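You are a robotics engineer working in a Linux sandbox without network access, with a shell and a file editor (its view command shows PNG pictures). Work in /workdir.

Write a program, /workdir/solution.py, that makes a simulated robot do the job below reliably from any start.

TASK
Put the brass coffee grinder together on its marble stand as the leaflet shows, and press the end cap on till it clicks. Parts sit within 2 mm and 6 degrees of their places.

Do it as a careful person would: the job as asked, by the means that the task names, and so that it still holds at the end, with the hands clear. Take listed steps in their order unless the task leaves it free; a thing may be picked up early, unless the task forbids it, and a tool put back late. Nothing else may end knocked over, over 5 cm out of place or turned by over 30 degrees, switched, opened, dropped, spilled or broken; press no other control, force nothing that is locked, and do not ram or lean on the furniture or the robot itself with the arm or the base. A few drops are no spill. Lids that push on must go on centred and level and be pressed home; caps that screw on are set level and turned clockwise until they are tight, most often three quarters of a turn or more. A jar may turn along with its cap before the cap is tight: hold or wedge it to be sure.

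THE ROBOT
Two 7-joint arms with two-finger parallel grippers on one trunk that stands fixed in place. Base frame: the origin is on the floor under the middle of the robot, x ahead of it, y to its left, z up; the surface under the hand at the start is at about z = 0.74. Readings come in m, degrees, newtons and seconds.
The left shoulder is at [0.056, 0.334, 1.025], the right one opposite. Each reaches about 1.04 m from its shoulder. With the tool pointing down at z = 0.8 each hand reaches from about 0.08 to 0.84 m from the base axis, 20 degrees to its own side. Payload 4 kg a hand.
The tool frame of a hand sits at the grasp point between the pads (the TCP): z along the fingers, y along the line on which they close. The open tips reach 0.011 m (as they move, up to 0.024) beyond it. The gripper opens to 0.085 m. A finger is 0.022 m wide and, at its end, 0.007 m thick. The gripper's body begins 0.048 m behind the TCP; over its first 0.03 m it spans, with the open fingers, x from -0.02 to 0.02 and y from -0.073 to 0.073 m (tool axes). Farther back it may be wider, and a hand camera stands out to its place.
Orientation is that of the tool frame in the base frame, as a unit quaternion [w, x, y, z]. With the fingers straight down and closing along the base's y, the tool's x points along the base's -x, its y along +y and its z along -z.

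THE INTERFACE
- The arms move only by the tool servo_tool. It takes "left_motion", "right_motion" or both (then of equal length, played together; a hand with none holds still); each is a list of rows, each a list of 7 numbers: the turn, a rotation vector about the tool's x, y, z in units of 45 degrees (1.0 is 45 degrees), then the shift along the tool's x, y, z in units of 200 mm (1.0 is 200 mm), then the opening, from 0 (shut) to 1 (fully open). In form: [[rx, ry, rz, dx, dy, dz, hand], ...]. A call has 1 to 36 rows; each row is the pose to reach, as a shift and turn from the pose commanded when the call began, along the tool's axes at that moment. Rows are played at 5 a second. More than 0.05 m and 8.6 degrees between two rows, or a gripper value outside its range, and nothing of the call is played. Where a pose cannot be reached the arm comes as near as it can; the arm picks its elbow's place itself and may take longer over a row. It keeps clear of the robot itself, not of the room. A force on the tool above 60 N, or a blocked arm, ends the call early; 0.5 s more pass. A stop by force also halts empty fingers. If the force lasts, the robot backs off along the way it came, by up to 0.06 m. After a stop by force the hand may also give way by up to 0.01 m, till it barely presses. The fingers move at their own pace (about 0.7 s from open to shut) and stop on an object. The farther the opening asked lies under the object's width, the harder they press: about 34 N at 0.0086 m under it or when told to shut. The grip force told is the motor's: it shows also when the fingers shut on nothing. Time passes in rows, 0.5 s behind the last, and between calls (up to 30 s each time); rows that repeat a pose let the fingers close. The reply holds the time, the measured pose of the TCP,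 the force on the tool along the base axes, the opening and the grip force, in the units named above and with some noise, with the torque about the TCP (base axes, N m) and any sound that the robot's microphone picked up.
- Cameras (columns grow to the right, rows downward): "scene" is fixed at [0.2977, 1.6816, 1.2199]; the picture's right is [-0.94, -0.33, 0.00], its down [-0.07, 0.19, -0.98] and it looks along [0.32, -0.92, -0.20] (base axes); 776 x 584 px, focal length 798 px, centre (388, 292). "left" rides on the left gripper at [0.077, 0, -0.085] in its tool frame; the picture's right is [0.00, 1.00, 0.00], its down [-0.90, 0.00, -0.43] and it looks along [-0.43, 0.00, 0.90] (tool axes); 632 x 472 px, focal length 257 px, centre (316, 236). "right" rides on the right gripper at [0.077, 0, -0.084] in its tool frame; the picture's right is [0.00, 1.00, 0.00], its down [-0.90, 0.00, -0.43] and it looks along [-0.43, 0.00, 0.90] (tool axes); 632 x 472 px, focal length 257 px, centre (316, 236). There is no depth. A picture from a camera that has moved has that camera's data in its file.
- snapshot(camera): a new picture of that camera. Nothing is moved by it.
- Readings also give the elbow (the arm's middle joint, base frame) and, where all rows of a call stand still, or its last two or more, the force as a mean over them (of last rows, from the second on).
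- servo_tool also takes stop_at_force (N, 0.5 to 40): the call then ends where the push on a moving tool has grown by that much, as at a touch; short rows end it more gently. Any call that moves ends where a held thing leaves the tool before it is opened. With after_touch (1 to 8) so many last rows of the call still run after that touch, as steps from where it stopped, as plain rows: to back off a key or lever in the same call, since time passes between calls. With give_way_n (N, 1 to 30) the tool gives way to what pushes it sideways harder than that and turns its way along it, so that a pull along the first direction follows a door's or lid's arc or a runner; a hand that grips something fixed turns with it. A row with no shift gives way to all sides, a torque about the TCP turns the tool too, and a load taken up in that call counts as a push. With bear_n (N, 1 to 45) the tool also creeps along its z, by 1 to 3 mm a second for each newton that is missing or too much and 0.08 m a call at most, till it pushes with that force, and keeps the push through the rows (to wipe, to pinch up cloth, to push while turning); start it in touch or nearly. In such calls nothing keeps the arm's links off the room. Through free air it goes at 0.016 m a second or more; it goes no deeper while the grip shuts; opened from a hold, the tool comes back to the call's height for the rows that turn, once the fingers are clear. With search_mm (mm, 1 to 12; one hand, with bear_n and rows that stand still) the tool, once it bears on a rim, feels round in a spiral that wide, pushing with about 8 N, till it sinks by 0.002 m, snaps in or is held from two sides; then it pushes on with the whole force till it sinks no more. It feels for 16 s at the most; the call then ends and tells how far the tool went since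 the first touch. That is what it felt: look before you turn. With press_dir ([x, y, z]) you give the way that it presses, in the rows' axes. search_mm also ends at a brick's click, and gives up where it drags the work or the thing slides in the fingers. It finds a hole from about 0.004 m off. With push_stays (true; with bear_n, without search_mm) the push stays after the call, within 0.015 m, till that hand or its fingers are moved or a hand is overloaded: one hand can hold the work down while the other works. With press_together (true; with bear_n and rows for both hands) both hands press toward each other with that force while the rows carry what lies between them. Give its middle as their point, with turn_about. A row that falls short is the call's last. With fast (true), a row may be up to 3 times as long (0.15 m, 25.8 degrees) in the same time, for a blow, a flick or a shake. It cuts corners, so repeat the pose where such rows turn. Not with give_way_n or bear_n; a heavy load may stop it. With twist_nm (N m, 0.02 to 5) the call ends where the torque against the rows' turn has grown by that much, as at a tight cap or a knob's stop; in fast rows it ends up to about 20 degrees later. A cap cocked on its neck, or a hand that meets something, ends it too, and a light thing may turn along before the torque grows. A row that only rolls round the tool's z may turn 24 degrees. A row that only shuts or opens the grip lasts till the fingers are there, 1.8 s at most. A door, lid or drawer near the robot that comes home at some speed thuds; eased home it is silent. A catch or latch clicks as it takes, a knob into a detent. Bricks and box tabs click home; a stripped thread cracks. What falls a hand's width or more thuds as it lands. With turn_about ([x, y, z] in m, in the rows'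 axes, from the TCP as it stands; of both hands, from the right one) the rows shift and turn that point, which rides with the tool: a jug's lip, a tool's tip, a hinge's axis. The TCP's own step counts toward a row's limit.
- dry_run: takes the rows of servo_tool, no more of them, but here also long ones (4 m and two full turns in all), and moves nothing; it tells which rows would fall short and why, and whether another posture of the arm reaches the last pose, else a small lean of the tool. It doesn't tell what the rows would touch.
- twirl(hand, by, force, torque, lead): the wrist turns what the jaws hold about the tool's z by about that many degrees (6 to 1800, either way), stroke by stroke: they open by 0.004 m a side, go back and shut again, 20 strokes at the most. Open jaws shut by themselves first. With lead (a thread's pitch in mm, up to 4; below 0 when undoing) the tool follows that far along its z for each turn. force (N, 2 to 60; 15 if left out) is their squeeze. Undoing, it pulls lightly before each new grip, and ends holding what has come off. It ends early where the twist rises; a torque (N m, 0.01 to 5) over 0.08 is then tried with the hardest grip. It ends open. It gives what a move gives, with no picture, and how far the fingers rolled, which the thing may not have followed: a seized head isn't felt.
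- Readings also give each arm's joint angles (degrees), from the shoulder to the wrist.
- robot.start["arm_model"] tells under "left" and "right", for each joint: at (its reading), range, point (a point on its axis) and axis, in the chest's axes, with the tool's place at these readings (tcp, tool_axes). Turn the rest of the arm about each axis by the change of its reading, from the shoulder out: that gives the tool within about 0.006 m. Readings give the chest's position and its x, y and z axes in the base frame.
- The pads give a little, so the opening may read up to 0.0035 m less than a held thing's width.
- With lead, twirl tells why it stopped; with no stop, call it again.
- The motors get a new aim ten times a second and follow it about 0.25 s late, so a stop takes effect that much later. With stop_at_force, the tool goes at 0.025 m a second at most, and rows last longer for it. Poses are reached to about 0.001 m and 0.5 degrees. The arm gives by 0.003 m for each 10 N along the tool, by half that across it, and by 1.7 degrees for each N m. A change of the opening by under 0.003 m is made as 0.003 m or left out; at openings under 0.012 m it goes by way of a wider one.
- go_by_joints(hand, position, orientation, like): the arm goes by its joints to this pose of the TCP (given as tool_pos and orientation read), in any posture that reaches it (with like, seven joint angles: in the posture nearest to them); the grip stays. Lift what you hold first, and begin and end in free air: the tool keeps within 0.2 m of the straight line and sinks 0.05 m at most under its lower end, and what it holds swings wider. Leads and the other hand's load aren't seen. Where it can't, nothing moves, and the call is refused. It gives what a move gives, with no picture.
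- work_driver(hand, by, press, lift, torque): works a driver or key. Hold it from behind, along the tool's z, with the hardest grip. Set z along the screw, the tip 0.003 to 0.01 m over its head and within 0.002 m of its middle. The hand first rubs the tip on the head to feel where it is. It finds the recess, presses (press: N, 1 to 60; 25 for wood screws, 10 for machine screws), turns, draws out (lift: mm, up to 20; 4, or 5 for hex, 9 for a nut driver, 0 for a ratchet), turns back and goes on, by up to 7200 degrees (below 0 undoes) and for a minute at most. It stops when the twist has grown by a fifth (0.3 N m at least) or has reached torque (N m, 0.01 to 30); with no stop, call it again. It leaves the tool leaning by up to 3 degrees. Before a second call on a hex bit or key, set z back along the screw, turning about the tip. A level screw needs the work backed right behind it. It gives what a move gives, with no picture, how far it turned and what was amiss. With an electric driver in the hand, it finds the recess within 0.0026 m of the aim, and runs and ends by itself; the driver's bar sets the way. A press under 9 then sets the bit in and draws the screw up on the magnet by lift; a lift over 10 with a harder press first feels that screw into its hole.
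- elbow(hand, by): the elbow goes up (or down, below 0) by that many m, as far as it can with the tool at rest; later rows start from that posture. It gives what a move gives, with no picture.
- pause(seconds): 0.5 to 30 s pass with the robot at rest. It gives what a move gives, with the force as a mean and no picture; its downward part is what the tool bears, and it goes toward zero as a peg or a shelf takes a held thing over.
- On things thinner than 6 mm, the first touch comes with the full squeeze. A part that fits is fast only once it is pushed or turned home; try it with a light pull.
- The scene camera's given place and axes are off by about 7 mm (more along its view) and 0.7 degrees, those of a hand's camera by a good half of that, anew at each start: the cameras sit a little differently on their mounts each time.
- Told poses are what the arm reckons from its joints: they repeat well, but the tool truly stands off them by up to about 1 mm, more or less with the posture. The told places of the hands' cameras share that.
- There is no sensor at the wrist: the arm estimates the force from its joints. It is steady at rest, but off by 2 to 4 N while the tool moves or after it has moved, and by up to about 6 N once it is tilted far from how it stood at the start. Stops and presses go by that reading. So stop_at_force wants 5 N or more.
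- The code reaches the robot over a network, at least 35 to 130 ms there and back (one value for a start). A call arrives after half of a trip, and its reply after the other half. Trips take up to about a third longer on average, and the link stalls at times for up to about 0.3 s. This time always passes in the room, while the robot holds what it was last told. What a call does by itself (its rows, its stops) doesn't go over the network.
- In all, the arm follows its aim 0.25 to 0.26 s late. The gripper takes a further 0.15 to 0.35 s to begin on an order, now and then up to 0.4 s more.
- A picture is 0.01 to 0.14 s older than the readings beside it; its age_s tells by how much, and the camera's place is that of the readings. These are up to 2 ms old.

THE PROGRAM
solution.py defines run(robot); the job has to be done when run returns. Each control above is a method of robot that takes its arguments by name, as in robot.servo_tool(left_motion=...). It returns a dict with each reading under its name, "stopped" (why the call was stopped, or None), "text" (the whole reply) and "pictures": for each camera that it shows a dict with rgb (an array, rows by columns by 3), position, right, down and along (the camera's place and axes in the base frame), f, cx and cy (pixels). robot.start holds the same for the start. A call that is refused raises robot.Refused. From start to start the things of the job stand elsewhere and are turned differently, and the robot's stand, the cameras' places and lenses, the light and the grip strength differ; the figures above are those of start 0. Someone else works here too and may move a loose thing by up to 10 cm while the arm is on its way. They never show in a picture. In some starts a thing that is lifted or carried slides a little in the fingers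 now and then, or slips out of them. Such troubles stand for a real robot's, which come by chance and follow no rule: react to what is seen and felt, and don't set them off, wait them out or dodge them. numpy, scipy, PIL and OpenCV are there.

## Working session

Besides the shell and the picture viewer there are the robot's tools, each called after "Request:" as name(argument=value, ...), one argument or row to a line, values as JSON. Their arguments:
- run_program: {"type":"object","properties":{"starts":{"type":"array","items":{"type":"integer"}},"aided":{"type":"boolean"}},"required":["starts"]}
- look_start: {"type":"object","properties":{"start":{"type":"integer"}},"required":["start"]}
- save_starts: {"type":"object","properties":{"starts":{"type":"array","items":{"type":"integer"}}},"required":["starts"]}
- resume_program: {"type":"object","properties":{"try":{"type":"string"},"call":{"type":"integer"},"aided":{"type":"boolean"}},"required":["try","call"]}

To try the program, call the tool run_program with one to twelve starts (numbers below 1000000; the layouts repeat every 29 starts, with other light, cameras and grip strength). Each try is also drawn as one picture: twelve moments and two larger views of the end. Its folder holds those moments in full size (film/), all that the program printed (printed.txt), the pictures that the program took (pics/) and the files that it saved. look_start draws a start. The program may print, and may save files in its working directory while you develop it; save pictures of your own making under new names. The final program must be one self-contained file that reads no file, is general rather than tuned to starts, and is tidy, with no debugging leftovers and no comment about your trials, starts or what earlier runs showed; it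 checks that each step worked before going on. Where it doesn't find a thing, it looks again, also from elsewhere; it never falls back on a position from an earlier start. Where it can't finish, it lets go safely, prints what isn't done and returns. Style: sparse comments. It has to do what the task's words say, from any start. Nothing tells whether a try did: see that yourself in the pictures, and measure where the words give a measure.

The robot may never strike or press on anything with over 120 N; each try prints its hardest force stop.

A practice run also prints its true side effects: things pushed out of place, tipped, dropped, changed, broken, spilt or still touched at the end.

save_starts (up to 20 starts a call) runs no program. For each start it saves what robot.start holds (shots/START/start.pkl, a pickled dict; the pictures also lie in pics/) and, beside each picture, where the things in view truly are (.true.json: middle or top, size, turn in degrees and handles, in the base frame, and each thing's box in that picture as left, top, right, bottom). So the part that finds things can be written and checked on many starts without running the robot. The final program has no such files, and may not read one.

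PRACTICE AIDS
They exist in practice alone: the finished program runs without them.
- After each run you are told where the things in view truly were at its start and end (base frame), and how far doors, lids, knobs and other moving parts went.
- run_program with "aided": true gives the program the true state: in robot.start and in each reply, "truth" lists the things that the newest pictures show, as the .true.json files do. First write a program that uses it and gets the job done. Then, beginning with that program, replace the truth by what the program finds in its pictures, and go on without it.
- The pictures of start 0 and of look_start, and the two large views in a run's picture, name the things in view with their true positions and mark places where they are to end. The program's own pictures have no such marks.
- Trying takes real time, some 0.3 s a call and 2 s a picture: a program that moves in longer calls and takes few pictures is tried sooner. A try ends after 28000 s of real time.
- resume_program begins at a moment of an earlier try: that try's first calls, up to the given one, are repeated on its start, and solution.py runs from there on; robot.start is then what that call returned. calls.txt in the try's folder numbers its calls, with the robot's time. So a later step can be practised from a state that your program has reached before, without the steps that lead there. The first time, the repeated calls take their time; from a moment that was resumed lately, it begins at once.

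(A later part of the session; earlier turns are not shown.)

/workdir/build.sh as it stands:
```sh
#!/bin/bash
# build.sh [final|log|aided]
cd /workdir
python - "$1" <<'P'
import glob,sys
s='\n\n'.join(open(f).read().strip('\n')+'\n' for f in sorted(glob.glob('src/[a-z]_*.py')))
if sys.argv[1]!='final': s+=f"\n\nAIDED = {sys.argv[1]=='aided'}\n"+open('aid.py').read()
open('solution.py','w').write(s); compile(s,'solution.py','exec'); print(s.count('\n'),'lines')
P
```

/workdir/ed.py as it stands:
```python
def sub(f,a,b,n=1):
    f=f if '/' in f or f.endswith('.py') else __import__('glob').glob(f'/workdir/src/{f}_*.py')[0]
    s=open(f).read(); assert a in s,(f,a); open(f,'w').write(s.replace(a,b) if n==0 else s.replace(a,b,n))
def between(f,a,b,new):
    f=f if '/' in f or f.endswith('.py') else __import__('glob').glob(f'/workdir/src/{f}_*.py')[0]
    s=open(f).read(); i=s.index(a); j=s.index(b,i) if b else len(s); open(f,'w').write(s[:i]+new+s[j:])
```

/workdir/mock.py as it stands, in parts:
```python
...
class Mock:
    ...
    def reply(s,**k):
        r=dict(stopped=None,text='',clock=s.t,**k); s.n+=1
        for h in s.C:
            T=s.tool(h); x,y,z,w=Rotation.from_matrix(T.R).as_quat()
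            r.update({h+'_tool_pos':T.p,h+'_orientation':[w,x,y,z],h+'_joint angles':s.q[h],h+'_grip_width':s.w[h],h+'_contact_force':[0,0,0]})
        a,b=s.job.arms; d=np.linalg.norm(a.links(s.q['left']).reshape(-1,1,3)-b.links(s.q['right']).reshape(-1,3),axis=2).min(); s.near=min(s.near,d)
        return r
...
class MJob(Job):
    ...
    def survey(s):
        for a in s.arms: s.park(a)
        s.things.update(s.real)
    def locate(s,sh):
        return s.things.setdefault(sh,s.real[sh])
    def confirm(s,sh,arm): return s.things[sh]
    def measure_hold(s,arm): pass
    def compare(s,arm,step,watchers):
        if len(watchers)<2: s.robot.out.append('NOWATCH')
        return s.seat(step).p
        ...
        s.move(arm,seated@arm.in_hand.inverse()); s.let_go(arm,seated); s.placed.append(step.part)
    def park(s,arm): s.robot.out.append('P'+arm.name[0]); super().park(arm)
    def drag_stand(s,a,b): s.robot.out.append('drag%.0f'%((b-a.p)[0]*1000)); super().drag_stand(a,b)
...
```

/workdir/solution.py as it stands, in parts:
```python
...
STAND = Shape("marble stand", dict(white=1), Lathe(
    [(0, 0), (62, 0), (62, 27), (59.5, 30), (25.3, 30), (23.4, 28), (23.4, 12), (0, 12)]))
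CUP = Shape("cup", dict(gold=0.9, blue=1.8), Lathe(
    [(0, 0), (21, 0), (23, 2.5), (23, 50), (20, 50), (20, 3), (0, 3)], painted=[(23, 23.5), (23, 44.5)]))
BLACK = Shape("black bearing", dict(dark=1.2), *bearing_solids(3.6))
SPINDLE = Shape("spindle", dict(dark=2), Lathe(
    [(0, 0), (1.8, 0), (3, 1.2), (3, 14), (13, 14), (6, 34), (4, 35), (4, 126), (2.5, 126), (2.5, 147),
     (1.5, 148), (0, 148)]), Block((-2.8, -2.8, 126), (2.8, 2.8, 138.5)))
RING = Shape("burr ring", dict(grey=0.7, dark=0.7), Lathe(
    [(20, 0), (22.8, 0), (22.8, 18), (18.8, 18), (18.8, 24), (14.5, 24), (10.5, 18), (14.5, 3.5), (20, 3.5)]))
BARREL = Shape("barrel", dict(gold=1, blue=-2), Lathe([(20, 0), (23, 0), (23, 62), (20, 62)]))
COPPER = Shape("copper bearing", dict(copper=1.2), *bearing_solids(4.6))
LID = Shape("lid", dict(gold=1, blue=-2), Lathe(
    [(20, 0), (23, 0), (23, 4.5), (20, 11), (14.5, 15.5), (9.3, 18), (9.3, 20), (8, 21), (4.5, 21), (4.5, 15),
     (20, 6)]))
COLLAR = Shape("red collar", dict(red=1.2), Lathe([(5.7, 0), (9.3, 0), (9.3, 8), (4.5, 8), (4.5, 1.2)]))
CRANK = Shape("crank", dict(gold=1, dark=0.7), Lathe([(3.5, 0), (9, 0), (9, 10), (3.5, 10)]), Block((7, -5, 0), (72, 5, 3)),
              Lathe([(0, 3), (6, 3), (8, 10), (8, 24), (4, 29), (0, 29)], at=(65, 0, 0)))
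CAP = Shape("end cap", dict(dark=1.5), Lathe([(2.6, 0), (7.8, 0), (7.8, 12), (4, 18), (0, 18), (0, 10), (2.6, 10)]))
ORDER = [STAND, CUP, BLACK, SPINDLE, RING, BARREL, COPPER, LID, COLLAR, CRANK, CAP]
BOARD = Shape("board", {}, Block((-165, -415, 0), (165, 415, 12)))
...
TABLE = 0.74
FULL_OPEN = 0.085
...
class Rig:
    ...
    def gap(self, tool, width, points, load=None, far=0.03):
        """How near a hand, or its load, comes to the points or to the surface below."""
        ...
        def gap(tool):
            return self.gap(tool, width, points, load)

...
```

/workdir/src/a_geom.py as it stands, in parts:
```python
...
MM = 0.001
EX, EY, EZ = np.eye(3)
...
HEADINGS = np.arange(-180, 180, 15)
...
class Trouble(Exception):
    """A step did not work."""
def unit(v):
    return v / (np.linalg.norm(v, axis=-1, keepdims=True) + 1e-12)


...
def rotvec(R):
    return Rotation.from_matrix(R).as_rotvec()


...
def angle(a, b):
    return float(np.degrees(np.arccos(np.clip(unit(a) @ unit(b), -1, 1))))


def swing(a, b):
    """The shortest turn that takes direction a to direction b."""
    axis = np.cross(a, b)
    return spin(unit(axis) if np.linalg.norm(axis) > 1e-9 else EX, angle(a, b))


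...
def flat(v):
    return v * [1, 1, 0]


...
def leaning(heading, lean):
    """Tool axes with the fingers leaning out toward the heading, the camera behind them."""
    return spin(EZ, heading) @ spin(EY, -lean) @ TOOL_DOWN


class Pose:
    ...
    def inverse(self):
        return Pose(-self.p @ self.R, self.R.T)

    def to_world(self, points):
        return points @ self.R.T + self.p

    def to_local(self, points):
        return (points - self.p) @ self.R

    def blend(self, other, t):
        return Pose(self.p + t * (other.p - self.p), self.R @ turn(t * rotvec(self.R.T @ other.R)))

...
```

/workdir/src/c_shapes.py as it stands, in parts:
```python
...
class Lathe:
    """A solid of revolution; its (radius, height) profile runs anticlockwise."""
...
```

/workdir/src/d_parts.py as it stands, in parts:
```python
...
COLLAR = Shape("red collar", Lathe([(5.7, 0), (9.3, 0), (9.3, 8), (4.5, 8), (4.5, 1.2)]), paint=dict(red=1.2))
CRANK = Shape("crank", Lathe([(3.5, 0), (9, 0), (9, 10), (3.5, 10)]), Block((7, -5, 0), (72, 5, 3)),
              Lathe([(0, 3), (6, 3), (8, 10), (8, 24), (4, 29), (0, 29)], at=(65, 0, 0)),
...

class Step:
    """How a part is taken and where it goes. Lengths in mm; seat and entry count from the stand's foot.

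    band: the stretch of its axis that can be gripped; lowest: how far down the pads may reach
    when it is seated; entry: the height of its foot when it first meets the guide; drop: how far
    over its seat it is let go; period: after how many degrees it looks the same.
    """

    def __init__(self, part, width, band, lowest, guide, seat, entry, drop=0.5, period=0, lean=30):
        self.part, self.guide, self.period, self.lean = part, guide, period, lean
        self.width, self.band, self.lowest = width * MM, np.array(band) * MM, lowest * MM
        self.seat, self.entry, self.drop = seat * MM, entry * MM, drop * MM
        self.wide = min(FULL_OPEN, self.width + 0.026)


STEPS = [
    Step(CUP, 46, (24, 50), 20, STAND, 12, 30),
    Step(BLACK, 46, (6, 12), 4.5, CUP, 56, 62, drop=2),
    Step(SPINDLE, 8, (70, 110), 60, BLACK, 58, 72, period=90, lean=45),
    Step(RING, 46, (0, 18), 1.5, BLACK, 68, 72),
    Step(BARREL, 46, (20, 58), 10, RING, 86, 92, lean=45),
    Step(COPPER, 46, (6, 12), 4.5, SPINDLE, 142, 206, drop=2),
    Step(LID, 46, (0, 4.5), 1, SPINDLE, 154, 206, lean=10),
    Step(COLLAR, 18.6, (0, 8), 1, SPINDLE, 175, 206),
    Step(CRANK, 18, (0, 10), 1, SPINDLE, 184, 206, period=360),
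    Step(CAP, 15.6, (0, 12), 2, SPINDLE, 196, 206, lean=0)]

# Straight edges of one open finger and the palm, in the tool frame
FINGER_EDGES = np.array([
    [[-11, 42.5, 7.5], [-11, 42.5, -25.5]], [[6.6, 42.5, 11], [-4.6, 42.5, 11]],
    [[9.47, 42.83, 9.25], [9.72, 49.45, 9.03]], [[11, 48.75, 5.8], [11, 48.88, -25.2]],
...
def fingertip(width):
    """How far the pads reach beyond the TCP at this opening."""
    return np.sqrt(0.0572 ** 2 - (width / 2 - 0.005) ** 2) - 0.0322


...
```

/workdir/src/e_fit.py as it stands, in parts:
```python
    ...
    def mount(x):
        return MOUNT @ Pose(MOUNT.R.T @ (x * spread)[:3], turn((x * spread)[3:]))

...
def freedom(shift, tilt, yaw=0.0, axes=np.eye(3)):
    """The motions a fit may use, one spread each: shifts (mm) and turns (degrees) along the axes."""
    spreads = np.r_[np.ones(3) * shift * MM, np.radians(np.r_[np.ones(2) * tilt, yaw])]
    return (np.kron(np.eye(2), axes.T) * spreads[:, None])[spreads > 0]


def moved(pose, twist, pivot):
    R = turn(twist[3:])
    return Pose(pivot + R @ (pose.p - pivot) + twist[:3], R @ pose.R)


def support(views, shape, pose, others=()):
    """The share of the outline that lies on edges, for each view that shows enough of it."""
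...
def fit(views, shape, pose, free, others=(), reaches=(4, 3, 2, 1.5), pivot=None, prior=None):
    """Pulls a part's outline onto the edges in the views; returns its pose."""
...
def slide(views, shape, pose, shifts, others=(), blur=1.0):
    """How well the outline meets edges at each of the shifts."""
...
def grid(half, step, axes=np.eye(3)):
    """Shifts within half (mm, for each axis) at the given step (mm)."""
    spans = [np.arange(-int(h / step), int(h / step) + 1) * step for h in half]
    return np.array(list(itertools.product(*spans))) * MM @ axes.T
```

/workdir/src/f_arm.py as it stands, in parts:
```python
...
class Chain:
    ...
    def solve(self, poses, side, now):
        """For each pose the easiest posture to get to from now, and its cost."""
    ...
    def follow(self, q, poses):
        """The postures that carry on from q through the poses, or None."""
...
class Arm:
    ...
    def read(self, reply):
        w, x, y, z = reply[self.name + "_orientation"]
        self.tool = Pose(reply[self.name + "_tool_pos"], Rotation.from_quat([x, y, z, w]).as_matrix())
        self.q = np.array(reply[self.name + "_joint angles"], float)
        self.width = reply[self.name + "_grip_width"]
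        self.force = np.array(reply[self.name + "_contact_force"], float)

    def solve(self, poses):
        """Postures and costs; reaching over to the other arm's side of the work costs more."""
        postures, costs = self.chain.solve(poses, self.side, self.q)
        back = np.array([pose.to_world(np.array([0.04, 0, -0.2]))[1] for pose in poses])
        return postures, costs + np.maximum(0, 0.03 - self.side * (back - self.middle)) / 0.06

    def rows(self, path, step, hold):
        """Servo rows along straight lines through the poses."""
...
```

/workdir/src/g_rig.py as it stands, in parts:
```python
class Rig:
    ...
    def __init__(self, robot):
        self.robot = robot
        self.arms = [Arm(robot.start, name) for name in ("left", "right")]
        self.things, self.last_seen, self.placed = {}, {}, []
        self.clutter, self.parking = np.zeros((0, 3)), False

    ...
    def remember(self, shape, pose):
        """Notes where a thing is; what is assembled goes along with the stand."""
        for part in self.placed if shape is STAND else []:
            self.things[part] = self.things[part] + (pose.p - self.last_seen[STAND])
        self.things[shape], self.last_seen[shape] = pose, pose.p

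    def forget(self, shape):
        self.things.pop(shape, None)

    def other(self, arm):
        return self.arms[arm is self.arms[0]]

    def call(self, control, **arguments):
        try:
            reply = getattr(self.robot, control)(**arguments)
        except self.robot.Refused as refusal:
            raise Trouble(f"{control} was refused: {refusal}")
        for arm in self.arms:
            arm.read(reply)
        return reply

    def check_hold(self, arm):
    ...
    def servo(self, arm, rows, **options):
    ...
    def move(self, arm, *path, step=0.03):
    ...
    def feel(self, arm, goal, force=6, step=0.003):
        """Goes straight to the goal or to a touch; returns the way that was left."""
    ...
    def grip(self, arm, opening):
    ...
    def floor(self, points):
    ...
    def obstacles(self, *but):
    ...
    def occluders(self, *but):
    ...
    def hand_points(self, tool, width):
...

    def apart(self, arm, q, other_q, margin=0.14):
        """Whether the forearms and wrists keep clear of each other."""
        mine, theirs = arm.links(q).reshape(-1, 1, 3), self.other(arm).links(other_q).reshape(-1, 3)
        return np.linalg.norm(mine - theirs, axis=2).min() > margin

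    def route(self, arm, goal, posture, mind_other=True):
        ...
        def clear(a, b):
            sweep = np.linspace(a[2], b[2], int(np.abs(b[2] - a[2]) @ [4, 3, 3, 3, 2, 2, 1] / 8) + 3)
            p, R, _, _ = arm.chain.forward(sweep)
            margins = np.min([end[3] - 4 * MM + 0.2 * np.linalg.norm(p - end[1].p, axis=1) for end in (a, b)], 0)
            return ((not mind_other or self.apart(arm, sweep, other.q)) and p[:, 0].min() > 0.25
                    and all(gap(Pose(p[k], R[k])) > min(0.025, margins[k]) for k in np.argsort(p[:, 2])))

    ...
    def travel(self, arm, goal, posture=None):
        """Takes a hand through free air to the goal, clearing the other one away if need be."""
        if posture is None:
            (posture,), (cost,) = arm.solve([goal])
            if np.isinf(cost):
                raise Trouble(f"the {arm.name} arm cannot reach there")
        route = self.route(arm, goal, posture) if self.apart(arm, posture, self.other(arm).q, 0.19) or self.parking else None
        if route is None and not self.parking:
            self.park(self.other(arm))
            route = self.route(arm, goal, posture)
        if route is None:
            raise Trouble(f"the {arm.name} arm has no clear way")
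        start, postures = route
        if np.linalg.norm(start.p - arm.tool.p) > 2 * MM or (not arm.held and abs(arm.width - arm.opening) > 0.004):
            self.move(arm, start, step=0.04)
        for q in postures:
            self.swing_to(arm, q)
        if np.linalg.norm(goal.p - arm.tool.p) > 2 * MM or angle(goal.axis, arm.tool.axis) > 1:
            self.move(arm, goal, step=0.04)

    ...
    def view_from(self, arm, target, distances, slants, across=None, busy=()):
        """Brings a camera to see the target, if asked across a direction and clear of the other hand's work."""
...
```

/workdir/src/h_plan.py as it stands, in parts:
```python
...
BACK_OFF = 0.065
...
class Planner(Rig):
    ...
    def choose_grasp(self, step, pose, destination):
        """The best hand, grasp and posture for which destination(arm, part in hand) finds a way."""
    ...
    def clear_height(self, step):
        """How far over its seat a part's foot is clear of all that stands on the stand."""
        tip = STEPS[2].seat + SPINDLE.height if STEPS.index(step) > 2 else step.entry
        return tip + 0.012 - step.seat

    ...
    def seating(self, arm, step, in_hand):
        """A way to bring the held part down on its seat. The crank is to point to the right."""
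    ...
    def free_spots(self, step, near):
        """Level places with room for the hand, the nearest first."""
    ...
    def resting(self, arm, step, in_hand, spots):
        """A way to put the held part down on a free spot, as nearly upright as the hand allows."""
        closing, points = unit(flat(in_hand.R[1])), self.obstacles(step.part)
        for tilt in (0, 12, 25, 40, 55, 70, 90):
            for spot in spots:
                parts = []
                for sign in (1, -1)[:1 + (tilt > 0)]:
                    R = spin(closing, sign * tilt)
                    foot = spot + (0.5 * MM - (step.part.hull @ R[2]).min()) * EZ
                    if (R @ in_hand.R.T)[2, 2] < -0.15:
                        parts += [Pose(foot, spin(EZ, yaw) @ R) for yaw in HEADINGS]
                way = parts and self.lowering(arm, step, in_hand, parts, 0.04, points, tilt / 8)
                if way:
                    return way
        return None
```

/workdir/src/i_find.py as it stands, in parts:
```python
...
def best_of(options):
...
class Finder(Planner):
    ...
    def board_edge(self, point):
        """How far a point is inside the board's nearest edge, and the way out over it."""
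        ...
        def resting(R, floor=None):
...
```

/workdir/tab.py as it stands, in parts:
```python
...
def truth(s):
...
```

```bash
cd /workdir && export OMP_NUM_THREADS=1 && cat > src/j_job.py <<'E'
LOW_SLANTS = ((20, 35), (30, 25), (20, 50), (35, 10))
HOVER = 0.007


def fuse(vectors, sights):
    """The vector that best fits what each view shows of it; a view is unsure along its line of sight."""
    weights = [np.eye(3) - 0.985 * np.outer(sight, sight) for sight in unit(np.array(sights))]
    return np.linalg.solve(sum(weights), sum(W @ vector for W, vector in zip(weights, vectors)))


class Gauge(Finder):
    """Measures a held part and its seat, with both cameras where it can."""

    def watches(self, arm, target):
        camera = arm.tool @ arm.mount
        return np.linalg.norm(target - camera.p) < 0.31 and angle(target - camera.p, camera.axis) < 26

    def watchers(self, arm, step):
        return [arm] + [self.other(arm)] * bool(self.watches(self.other(arm), self.mouth(step)))

    def mouth(self, step):
        return self.things[STAND].p + np.mean([entry for _, entry in step.guides]) * EZ

    def watch_seat(self, arm, step, seated, postures):
        """Has the other hand's camera look across the seat, if there is room for it."""
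        tool, helper, target = seated @ arm.in_hand.inverse(), self.other(arm), self.mouth(step)
        busy = [(tool + self.clear_height(step) * EZ, step.width, postures[0]), (tool, step.wide, postures[2]),
                (tool + -BACK_OFF * tool.axis, step.wide, postures[3])]
        across = unit(flat(target - tool.to_world(arm.mount.p)))
        sight = unit(target - helper.tool.to_world(helper.mount.p))
        points = np.vstack([self.hand_points(tool, width) for tool, width, _ in busy])
        if not (self.watches(helper, target) and abs(unit(flat(sight)) @ across) < 0.65 and -0.6 < sight[2] < -0.15
                and self.gap(helper.tool, FULL_OPEN, points) > 0.015 and self.apart(helper, helper.q, postures)):
            self.view_from(helper, target, (0.19, 0.23, 0.28), LOW_SLANTS, across, busy)
        elif helper.opening < FULL_OPEN:
            self.grip(helper, FULL_OPEN)

    def fit_held(self, arm, view, expected, reach=4):
        """The held part's pose and score; it can have slid, or turned between the pads."""
        part, axes, others = arm.held.part, arm.tool.R, self.occluders()
        pivot = arm.in_hand.to_local(EZ * 0.015)
        free = np.vstack([freedom([3, 0.6, 3], [1, 5], 1, axes), freedom(0, 0, 6 * (part is CRANK), expected.R)])
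        shifts, options = grid((reach, 0, reach), 0.7, axes), []
        for degrees in (0, -4, 4, -9, 9, -16, 16)[:3 if reach < 5 else None]:
            turned = moved(expected, np.r_[0, 0, 0, np.radians(degrees) * axes[:, 1]], expected.to_world(pivot))
            scores = slide([view], part, turned, shifts, others) * (1 - 0.004 * abs(degrees))
            scores *= 1 - 0.03 * np.linalg.norm(shifts, axis=1) / MM
            options.append((scores.max(), turned + shifts[scores.argmax()]))
        pose = fit([view], part, best_of(options)[1], free, others, (3, 2, 1.5), pivot, expected)
        return pose, sum(support([view], part, pose, others))

    def measure_hold(self, arm):
        expected = arm.tool @ arm.in_hand
        pose, score = self.fit_held(arm, self.look(arm), expected, reach=8)
        self.note('hold', round(score, 2), (pose.p - expected.p) @ arm.tool.R * 1000, np.degrees(rotvec(pose.R @ expected.R.T)) @ arm.tool.R)
        if score > 0.25:
            arm.in_hand = arm.tool.inverse() @ pose

    def fit_guide(self, view, shape, others):
        """The pose and score of an assembled part as one view shows it."""
        pose, shifts = self.things[shape], grid((7, 7, 2), 0.9)
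        scores = slide([view], shape, pose, shifts, others) * (1 - 0.06 * (shifts ** 2 @ [1, 1, 5]) / 0.005 ** 2)
        free = freedom([2, 2, 1], 0.6 * (shape is SPINDLE), 8 * (shape is SPINDLE))
        pose = fit([view], shape, pose + shifts[scores.argmax()], free, others, (3, 2, 1.5))
        return pose, sum(support([view], shape, pose, others))

    def compare(self, arm, step, guide, entry):
        """Sees where the guide's mouth is and, from that, where the held part is. Returns the seat."""
        expected, seat = arm.tool @ arm.in_hand, self.seat(step).p
        depth, seen = self.things[STAND].p[2] + entry - self.things[guide].p[2], []
        for watcher in self.watchers(arm, step):
            view = self.look(watcher)
            mouth, mouth_score = self.fit_guide(view, guide, self.occluders(guide) + [(step.part, expected)])
            mouth = mouth.to_world(depth * EZ)
            held, held_score = self.fit_held(arm, view, expected + (mouth - seen[0][0] if seen else 0))
            self.note('compare', view, mouth, held, mouth_score, held_score)
            if min(mouth_score, held_score) > 0.2:
                seen.append((mouth, held, mouth - view.camera.p))
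        if not seen:
            raise Trouble(f"the seat of the {step.part.name} is not to be seen")
        mouths, helds, sights = zip(*seen)
        mouth = np.r_[mouths[0][:2], self.things[STAND].p[2] + entry]
        mean, axis = helds[0].blend(helds[-1], 0.5), fuse([held.axis for held in helds], sights)
        foot = mouth + fuse([held.p - own for held, own in zip(helds, mouths)], sights)
        arm.in_hand = arm.tool.inverse() @ Pose(foot, swing(mean.axis, axis) @ mean.R)
        return np.r_[mouth[:2], seat[2]]

    def inspect(self, arm, step):
        """How far a part that is let go stands over its seat, and its tilt; None where it isn't seen."""
        base, seen = [part for part in [STAND] + self.placed if part in (STAND, CUP, BARREL)][-1], []
        for watcher in self.watchers(arm, step):
            view, others = self.look(watcher), self.occluders(step.part)
            under, base_score = self.fit_guide(view, base, self.occluders(base))
            seated = self.things[step.part] + (under.p - self.things[base].p)
            shifts = grid((0.7, 0.7, 7), 0.7) + 5 * MM * EZ
            scores = slide([view], step.part, seated, shifts, others) * (1 - 20 * np.abs(shifts[:, 2]))
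            free = freedom([0.7, 0.7, 3], 3, 4 * (step.part is CRANK))
            pose = fit([view], step.part, seated + shifts[scores.argmax()], free, others, (3, 2, 1.5))
            score = sum(support([view], step.part, pose, others))
            self.note('  inspect', round(base_score, 2), round(score, 2), (pose.p - seated.p) * 1000, round(pose.tilt, 1))
            if min(score, base_score) > 0.3:
                seen.append((pose.p[2] - seated.p[2], pose.tilt))
        return np.min(seen, 0) if seen else None


class Job(Gauge):
    def close_on(self, arm, step, grasp, pose):
        tool = pose @ grasp
        self.move(arm, tool + -0.022 * tool.axis)
        left = self.feel(arm, tool, force=8, step=0.005)
        if left < 3 * MM:
            self.grip(arm, 0)
        if left >= 3 * MM or abs(arm.width - step.width + MM) > 3.5 * MM:
            self.note('grasp', left, arm.width)
            self.grip(arm, step.wide)
            self.move(arm, arm.tool + -BACK_OFF * arm.tool.axis)
            raise Trouble(f"the fingers did not close on the {step.part.name}")
        arm.held, arm.in_hand = step, arm.tool.inverse() @ pose
        arm.in_hand.p[1] -= arm.in_hand.to_world(step.band.mean() * EZ)[1]
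        self.forget(step.part)

    def let_go(self, arm, pose):
        step, arm.held = arm.held, None
        self.remember(step.part, pose)
        self.grip(arm, step.width + 0.014)
        self.move(arm, arm.tool + -BACK_OFF * arm.tool.axis, step=0.02)

    def fetch(self, step):
        """Picks the part up; returns the hand, and whether its grip will do for the seat."""
        for _ in range(5):
            pose = self.locate(step.part)
            plan = self.choose_grasp(step, pose, self.seating)
            direct = plan is not None
            if not direct:
                spots = self.free_spots(step, pose.p)[:24:8]
                plan = self.choose_grasp(step, pose, lambda *hold: self.resting(*hold, spots))
            if plan is None:
                raise Trouble(f"the {step.part.name} cannot be gripped where it lies")
            arm, grasp, near, posture = plan
            self.note('plan', step.part.name, arm.name, direct, round(angle(grasp.axis, -EZ)), posture.round())
            arm.opening = step.wide
            self.travel(arm, near, posture)
            seen = self.confirm(step.part, arm)
            if seen and np.linalg.norm(seen.p - pose.p) < 0.008 and angle(seen.axis, pose.axis) < 8:
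                if not step.period:
                    seen = Pose(seen.p, swing(pose.axis, seen.axis) @ pose.R)
                self.close_on(arm, step, grasp, seen)
                self.move(arm, arm.tool + 0.04 * EZ, step=0.015)
                self.measure_hold(arm)
                return arm, direct
        raise Trouble(f"the {step.part.name} is never where it was last seen")

    def put_down(self, arm):
        step = arm.held
        way = self.resting(arm, step, arm.in_hand, self.free_spots(step, arm.tool.p)[:60:6])
        if way is None:
            raise Trouble(f"there is no place to put the {step.part.name} down")
        _, pose, postures = way
        self.travel(arm, (pose + 0.04 * EZ) @ arm.in_hand.inverse(), postures[0])
        self.measure_hold(arm)
        self.feel(arm, pose @ arm.in_hand.inverse())
        self.let_go(arm, arm.tool @ arm.in_hand)

    def height(self, arm):
        """How far the held part's foot is over the stand's."""
        return (arm.tool @ arm.in_hand).p[2] - self.things[STAND].p[2]

    def push(self, arm, depth):
        """Pushes straight down, ever harder, till the tool has sunk so far or something clicks; then eases off."""
        start, aim = arm.tool.p, arm.tool.p
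        for _ in range(24):
            if self.clicked or arm.tool.p[2] < start[2] - depth or arm.force[2] > 49:
                break
            shift = flat(start - arm.tool.p) - 1.4 * MM * EZ
            aim = aim + shift
            if self.servo(arm, arm.rows([arm.tool + shift], 0.01, 2))["stopped"]:
                aim = arm.tool.p
                break
            self.note('   push', (arm.tool.p - start) * 1000, arm.force)
        self.servo(arm, arm.rows([arm.tool + (arm.tool.p - aim)], 0.004, 2))
        self.note('   eased', (arm.tool.p - start) * 1000, arm.force)
        self.check_hold(arm)

    def align(self, arm, step, seated, guide, entry):
        """Hovers just over the guide's mouth until the part is in line with it; returns the seated pose."""
        for _ in range(4):
            seated = Pose(self.compare(arm, step, guide, entry), seated.R)
            held, hover = arm.tool @ arm.in_hand, seated + (entry - step.seat + HOVER) * EZ
            self.note('align', guide.name, (held.p - hover.p) * 1000, round(held.tilt, 1))
            if np.linalg.norm(flat(held.p - seated.p)) < 0.6 * MM and held.tilt < 1:
                break
            self.move(arm, hover @ arm.in_hand.inverse())
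        return seated

    def lower(self, arm, step, seated):
        """Brings the part down from guide to guide, as far as it goes; returns the seated pose."""
        def down_to(height, pace):
            part = arm.tool @ arm.in_hand
            return self.feel(arm, arm.tool + (height - self.height(arm)) * EZ, step=pace)

        for guide, entry in step.guides:
            if self.height(arm) > entry:
                if down_to(entry + HOVER, 0.005) > 2.5 * MM:
                    return seated
                seated = self.align(arm, step, seated, guide, entry)
        self.clicked = False
        down_to(step.seat + step.drop, 0.002)
        self.note('lowered', round((self.height(arm) - step.seat) * 1000, 1), arm.force)
        if self.height(arm) < entry - 2.5 * MM and (step.part is CAP or self.height(arm) > step.seat + step.drop + 1.5 * MM):
            self.push(arm, self.height(arm) - step.seat - step.drop + (2.5 if step.part is CAP else 1) * MM)
            self.note('pushed', round((self.height(arm) - step.seat) * 1000, 1), arm.force)
        return seated

    def insert(self, arm, step):
        way = self.seating(arm, step, arm.in_hand)
        if way is None:
            return self.put_down(arm)
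        _, seated, postures = way
        seated, clear = seated + -step.drop * EZ, self.clear_height(step)
        self.watch_seat(arm, step, seated, postures)
        self.travel(arm, (seated + (clear + 0.012) * EZ) @ arm.in_hand.inverse(), postures[0])
        self.measure_hold(arm)
        self.move(arm, (seated + (clear + 0.005) * EZ) @ arm.in_hand.inverse())
        try:
            self.settle(arm, step, seated)
        except Trouble:
            self.move(arm, arm.tool + max(0, step.seat + clear + 0.012 - self.height(arm)) * EZ, step=0.01)
            raise

    def settle(self, arm, step, seated):
        """Sets the part on its seat and lets go; where it stays high, lifts it a little and tries again."""
        for attempt in range(5):
            seated = self.lower(arm, step, seated)
            if self.height(arm) < step.seat + step.drop + (4 if step.part is CAP else 1.8) * MM:
                grasp, released = arm.in_hand.inverse(), arm.tool @ arm.in_hand
                self.let_go(arm, Pose(self.seat(step).p, seated.R))
                seen = self.inspect(arm, step)
                if step.part is CAP or seen is None or (seen[0] < 2.5 * MM and seen[1] < 7) or attempt > 2:
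                    return self.placed.append(step.part)
                self.close_on(arm, step, grasp, Pose(seated.p + seen[0] * EZ, released.R))
            entry = min([entry for _, entry in step.guides if entry > self.height(arm) - 0.004], default=self.height(arm))
            self.move(arm, arm.tool + (entry + HOVER - self.height(arm)) * EZ, step=0.01)
            self.measure_hold(arm)
        raise Trouble(f"the {step.part.name} does not go down on its seat")

    def fit_part(self, step):
        for attempt in range(8):
            try:
                arm = next((a for a in self.arms if a.held), None)
                arm, direct = (arm, attempt % 3 < 2) if arm else self.fetch(step)
                if direct:
                    self.insert(arm, step)
                else:
                    self.put_down(arm)
            except Trouble as trouble:
                print("Trying again:", trouble)
            if step.part in self.placed:
                return
        raise Trouble(f"the {step.part.name} could not be fitted")

    def level_stand(self):
        """Draws a stand that rests on the board's edge wholly onto the board, or off it, by its recess."""
        for _ in range(5):
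            stand = self.locate(STAND)
            depth, outward = self.board_edge(stand.p)
            if stand.tilt < 2 and not -STAND.radius + MM < depth < 0.012:
                return self.remember(STAND, Pose([*stand.p[:2], self.floor(stand.p)]))
            ends = [stand.p + (depth - goal) * outward for goal in (0.018, -STAND.radius - 0.004)]
            points = self.obstacles(STAND, BOARD)[:, :2]
            costs = [np.linalg.norm(end - stand.p) + (np.linalg.norm(points - end[:2], axis=1).min() < 0.066) for end in ends]
            self.note('drag', stand.p * 1000, stand.tilt, depth, costs)
            self.drag_stand(stand, ends[int(np.argmin(costs))])
        raise Trouble("the stand does not stand level")

    def drag_stand(self, stand, end):
        way, tip = unit(flat(end - stand.p)), fingertip(0)
        first = stand.to_world(0.021 * EZ)
        last = np.r_[end[:2], self.floor(end) + (0.021 if self.floor(end) > TABLE else 0.025)] + 0.0105 * way
        points, options = self.obstacles(STAND), []
        for arm in self.arms:
            tools = [Pose(first - tip * R[:, 2], R) for R in (leaning(h, lean) for lean in (0, 10) for h in HEADINGS)]
            postures, costs = arm.solve([tool + 0.06 * EZ for tool in tools])
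            options += [(c, arm, t, q) for c, t, q in zip(costs, tools, postures) if np.isfinite(c)]
        for _, arm, tool, posture in sorted(options, key=lambda option: option[0]):
            path = [tool + 0.06 * EZ, tool, tool + (last - first)]
            if all(self.gap(pose, 0, points) > 0.006 for pose in path) and arm.chain.follow(posture, path):
                arm.opening = FULL_OPEN
                self.travel(arm, path[0], posture)
                seen = self.confirm(STAND, arm)
                if seen is None or np.linalg.norm(seen.p - stand.p) > 0.008:
                    return
                self.grip(arm, 0)
                if self.feel(arm, tool + (seen.p - stand.p), step=0.005) < 3 * MM:
                    left = self.feel(arm, path[2], force=25)
                    self.note('dragged', left, arm.force)
                    self.move(arm, arm.tool + -0.006 * way)
                    self.remember(STAND, Pose(np.r_[end[:2], self.floor(end)]))
                self.move(arm, arm.tool + 0.07 * EZ)
                self.grip(arm, FULL_OPEN)
                self.confirm(STAND, arm)
                return
        raise Trouble("the stand's recess is out of reach")

    def work(self):
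        self.survey()
        self.level_stand()
        for arm in self.arms:
            arm.middle = self.things[STAND].p[1]
        for step in STEPS:
            self.fit_part(step)
        for arm in self.arms:
            self.park(arm)


def run(robot):
    Job(robot).work()
E
python - <<'E'
from ed import *
between('d',"class Step:","# Straight edges",'''class Step:
    """How a part is taken and where it goes. Lengths in mm; seats and entries count from the stand's foot.

    band: the stretch of its axis that can be gripped; lowest: how far down the pads may reach
    when it is seated; guides: what it slides on or into, each with the height at which its foot enters;
    drop: how far over its seat it is let go; period: after how many degrees it looks the same.
    """

    def __init__(self, part, width, band, lowest, seat, guides, drop=0.5, period=0, lean=30):
        self.part, self.period, self.lean = part, period, lean
        self.width, self.band, self.lowest = width * MM, np.array(band) * MM, lowest * MM
        self.seat, self.drop = seat * MM, drop * MM
        self.guides = [(guide, entry * MM) for guide, entry in guides]
        self.wide = min(FULL_OPEN, self.width + 0.026)


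TIP = (SPINDLE, 206)
STEPS = [
    Step(CUP, 46, (24, 50), 20, 12, [(STAND, 30)]),
    Step(BLACK, 46, (6, 12), 4.5, 56, [(CUP, 62)], drop=2),
    Step(SPINDLE, 8, (70, 110), 60, 58, [(BLACK, 72)], period=90, lean=45),
    Step(RING, 46, (0, 18), 1.5, 68, [(BLACK, 72)]),
    Step(BARREL, 46, (20, 58), 10, 86, [(RING, 92)], lean=45),
    Step(COPPER, 46, (6, 12), 4.5, 142, [TIP, (BARREL, 148)], drop=2),
    Step(LID, 46, (0, 4.5), 1, 154, [TIP, (COPPER, 158)], lean=10),
    Step(COLLAR, 18.6, (0, 8), 1, 175, [TIP]),
    Step(CRANK, 18, (0, 12), 1, 183, [TIP], period=360),
    Step(CAP, 15.6, (0, 12), 4, 197, [TIP], drop=0, lean=0)]

''')
sub('d',"Lathe([(3.5, 0), (9, 0), (9, 10), (3.5, 10)])","Lathe([(3.5, 0), (9, 0), (9, 12), (3.5, 12)])")
sub('h',"tip = STEPS[2].seat + SPINDLE.height if STEPS.index(step) > 2 else step.entry\n        return tip + 0.012 - step.seat",
 "top = TIP[1] * MM if SPINDLE in self.placed else step.guides[0][1]\n        return top + 0.012 - step.seat")
sub('h',"for tilt in (0, 12, 25, 40, 55, 70, 90):","for tilt in (90,) if step.part is SPINDLE else (0, 12, 25, 40, 55, 70, 90):")
sub('g',"self.clutter, self.parking = np.zeros((0, 3)), False","self.clutter, self.parking, self.clicked = np.zeros((0, 3)), False, False")
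sub('g',"            arm.read(reply)\n","            arm.read(reply)\n        self.clicked |= any(sound in str(reply.get(\"heard\")) for sound in (\"click\", \"snap\"))\n")
sub('g',"def apart(self, arm, q, other_q, margin=0.14)","def apart(self, arm, q, other_q, margin=0.18)")
sub('g',"self.apart(arm, sweep, other.q))","self.apart(arm, sweep, other.q, 0.14))")
sub('g',"""        route = self.route(arm, goal, posture) if self.apart(arm, posture, self.other(arm).q, 0.19) or self.parking else None
""","""        free = self.parking or self.apart(arm, posture, self.other(arm).q, 0.17)
        route = self.route(arm, goal, posture) if free else None
""")
E
cat > aid.py <<'E'
import pickle as _pickle, time as _time, traceback as _tb, builtins as _b
np.set_printoptions(precision=1, suppress=True, linewidth=200)
_NAMES = dict(zip(['marble stand','grinder cup','black bearing','burr spindle','burr ring','grinder barrel','copper bearing','domed lid','red collar','grinder crank','end cap'], ORDER))
_notes = open('notes.txt', 'w')
class Logged(Job):
    def __init__(self, robot):
        self.truth = {}; self.clock = 0; self.log = []; self.tag = ''; self.ncall = 0
        outer = self
        class R:
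            Refused = robot.Refused; start = robot.start
            def __getattr__(s, name):
                def f(**k):
                    try: r = getattr(robot, name)(**k)
                    except robot.Refused as e:
                        outer.note('  refused', name, str(e)[:300]); raise
                    outer.ncall += 1
                    outer.clock = r.get('clock', outer.clock); outer.seen(r)
                    if name != 'dry_run' and (r.get('stopped') or any('reach' in key and 'every row' not in key for key in r) or r.get('heard')):
                        outer.note('  reply', name, r.get('stopped'), [(key, r[key]) for key in r if not key.startswith(('left_','right_','chest','pictures','truth','text','clock','stopped'))])
                    return r
                return f
        super().__init__(R()); self.seen(robot.start)
    def seen(self, r):
        t = r.get('truth') or []
        self.fresh = {x['name']: x for x in (t if isinstance(t, list) else t['things'])}
        self.truth.update(self.fresh)
    def note(self, *a):
        if a[0] == 'compare':
            _, view, guide, held, gs, hs = a
            a = ('  cmp', 'guide', guide*1000, 'held-guide', (held.p-guide)*1000, 'axis', np.degrees(held.axis[:2]), 'scores %.2f %.2f' % (gs, hs))
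        if a[0] == 'search': a = (*a[:2], [(s, (p*1000).round().astype(int).tolist()) for s, p in a[2]])
        _b.print(f'[{self.ncall} {self.clock:.0f}s]', *a, file=_notes, flush=True)
    def look(self, arm):
        v = super().look(arm)
        self.log.append(dict(n=self.ncall, tag=[f.name for f in _tb.extract_stack()[-4:-1]], arm=arm.name, png=cv2.imencode('.png', v.rgb)[1], f=v.f,
            cam=(v.camera.p, v.camera.R), hands=[(t.p, t.R, w) for t, w in v.hands], truth=dict(self.fresh),
            things={s.name: (p.p, p.R) for s, p in self.things.items()}, placed=[s.name for s in self.placed],
            held=[(a.name, a.held.part.name, a.in_hand.p, a.in_hand.R) for a in self.arms if a.held]))
        return v
    def park(self, arm):
        self.note('park', arm.name); super().park(arm)
    def inspect(self, arm, step):
        r = super().inspect(arm, step)
        key = [k for k, s in _NAMES.items() if s is step.part][0]; t = self.truth.get(key); s = self.truth.get('marble stand')
        if t and s: self.note('TRUE', key, (np.array(t['centre'])-s['centre'])[:2]*1000, 'z %.0f' % ((t['foot_top_z'][0]-s['foot_top_z'][0]-step.seat)*1000), 'tilt', t['tilt'], 'yaw', t['yaw'])
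        return r
    def call(self, *a, **k):
        if self.errors > MAX_ERRORS: raise KeyboardInterrupt
        return super().call(*a, **k)
    errors = 0
    def fit_part(self, step):
        self.note('=====', step.part.name)
        super().fit_part(step)
MAX_ERRORS = 5
_init = Trouble.__init__
def _count(s, *a):
    Logged.errors += 1; _init(s, *a); _job[0].note('TROUBLE', *a)
Trouble.__init__ = _count
_job = []
def run(robot):
    job = Logged(robot); _job.append(job)
    try: job.work()
    except BaseException: job.note(_tb.format_exc()); print(_tb.format_exc().splitlines()[-1])
    _pickle.dump(job.log, open('log.pkl', 'wb'))
    print('placed', len(job.placed), 'clicked', job.clicked, 'cpu %.0f' % _time.process_time())
E
./build.sh log; python - <<'E'
from ed import *
between('mock.py',"    def compare(s","    def park(",'''    def compare(s,arm,step,guide,entry):
        if len(s.watchers(arm,step))<2: s.robot.out.append('NOWATCH')
        return s.seat(step).p
    def inspect(s,arm,step): return None
    def close_on(s,arm,step,*a): s.want=step.width-MM; super().close_on(arm,step,*a)
    def push(s,arm,depth): s.clicked=True
''')
sub('mock.py',"        s.things.update(s.real)","        for k,v in s.real.items(): s.remember(k,v)")
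E
(python mock.py 0 0 1 2 3 4 5 6 > m1.txt 2>&1 &  python mock.py 0 0 0 8 9 10 13 17 > m2.txt 2>&1; wait); cat m1.txt m2.txt | cut -c1-250
```

```text
1751 lines
1 OK   337s 155c cpu 10 near 0.19 Pl Pr cup:l30 blac:r30 spin:r60 burr:l45 barr:l60 copp:l30 lid:r0 red :l30 cran:l15 end :r0 Pl Pl Pr
2 OK   356s 160c cpu 12 near 0.18 Pl Pr cup:l30 blac:r45 spin:r60 burr:l45 barr:r60^ copp:l30 lid:r30 red :l30 cran:l30 Pr end :r30 Pl Pr
3 OK   324s 164c cpu 9 near 0.19 Pl Pr drag37 cup:l30 blac:r30 spin:r60 burr:l45 barr:r60 copp:l30 lid:r0 red :l30 cran:l0 end :r0 Pl Pr
4 OK   335s 157c cpu 11 near 0.19 Pl Pr cup:l30 blac:r0 spin:l60 Pr Pl burr:l45 barr:r75 copp:l30 lid:r15 red :l30 cran:l30 end :r0 Pl Pr
5 OK   341s 161c cpu 11 near 0.19 Pl Pr cup:l30 blac:r0 spin:l60 Pr burr:l45 barr:r60 copp:l30 lid:r15 red :l30 cran:l45 end :r15 Pl Pr
6 OK   355s 165c cpu 11 near 0.19 Pl Pr drag26 cup:l30 blac:r0 spin:l60 Pr Pl burr:l45 barr:r60 copp:l30 lid:r15 red :l30 cran:l30 end :r0 Pl Pr
0 OK   320s 161c cpu 10 near 0.18 Pl Pr drag-36 cup:l30 blac:r0 spin:l60 burr:l45 barr:l60 Pr Pl copp:l30 lid:l15 red :l30 cran:l0 end :r0 Pl Pl Pr
8 OK   339s 156c cpu 11 near 0.18 Pl Pr cup:l30 blac:r15 spin:l60 Pr Pl burr:l45 barr:r60 copp:l30 lid:r15 red :l45 cran:l30 end :r0 Pl Pr
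9 OK   310s 162c cpu 9 near 0.19 Pl Pr drag37 cup:l30 blac:r30 spin:r60 burr:l45 barr:r60 copp:l30 lid:r0 red :l30 cran:l30 end :r0 Pl Pr
10 OK   314s 152c cpu 10 near 0.19 Pl Pr cup:l30 blac:l45 spin:l60 burr:l45 barr:l60 Pl copp:l30 lid:r15 red :l30 cran:l30 end :r0 Pl Pr
13 OK   342s 165c cpu 11 near 0.20 Pl Pr cup:l30 blac:r30 spin:r60 burr:l45 barr:r60 copp:l45 lid:r15 red :l30 cran:l30 end :r15 Pl Pr
17 OK   321s 164c cpu 9 near 0.19 Pl Pr drag-38 cup:l30 blac:r30 spin:r60 burr:l45 barr:r60 copp:l30 lid:r15 red :l30 cran:l30 end :r0 Pl Pr
```

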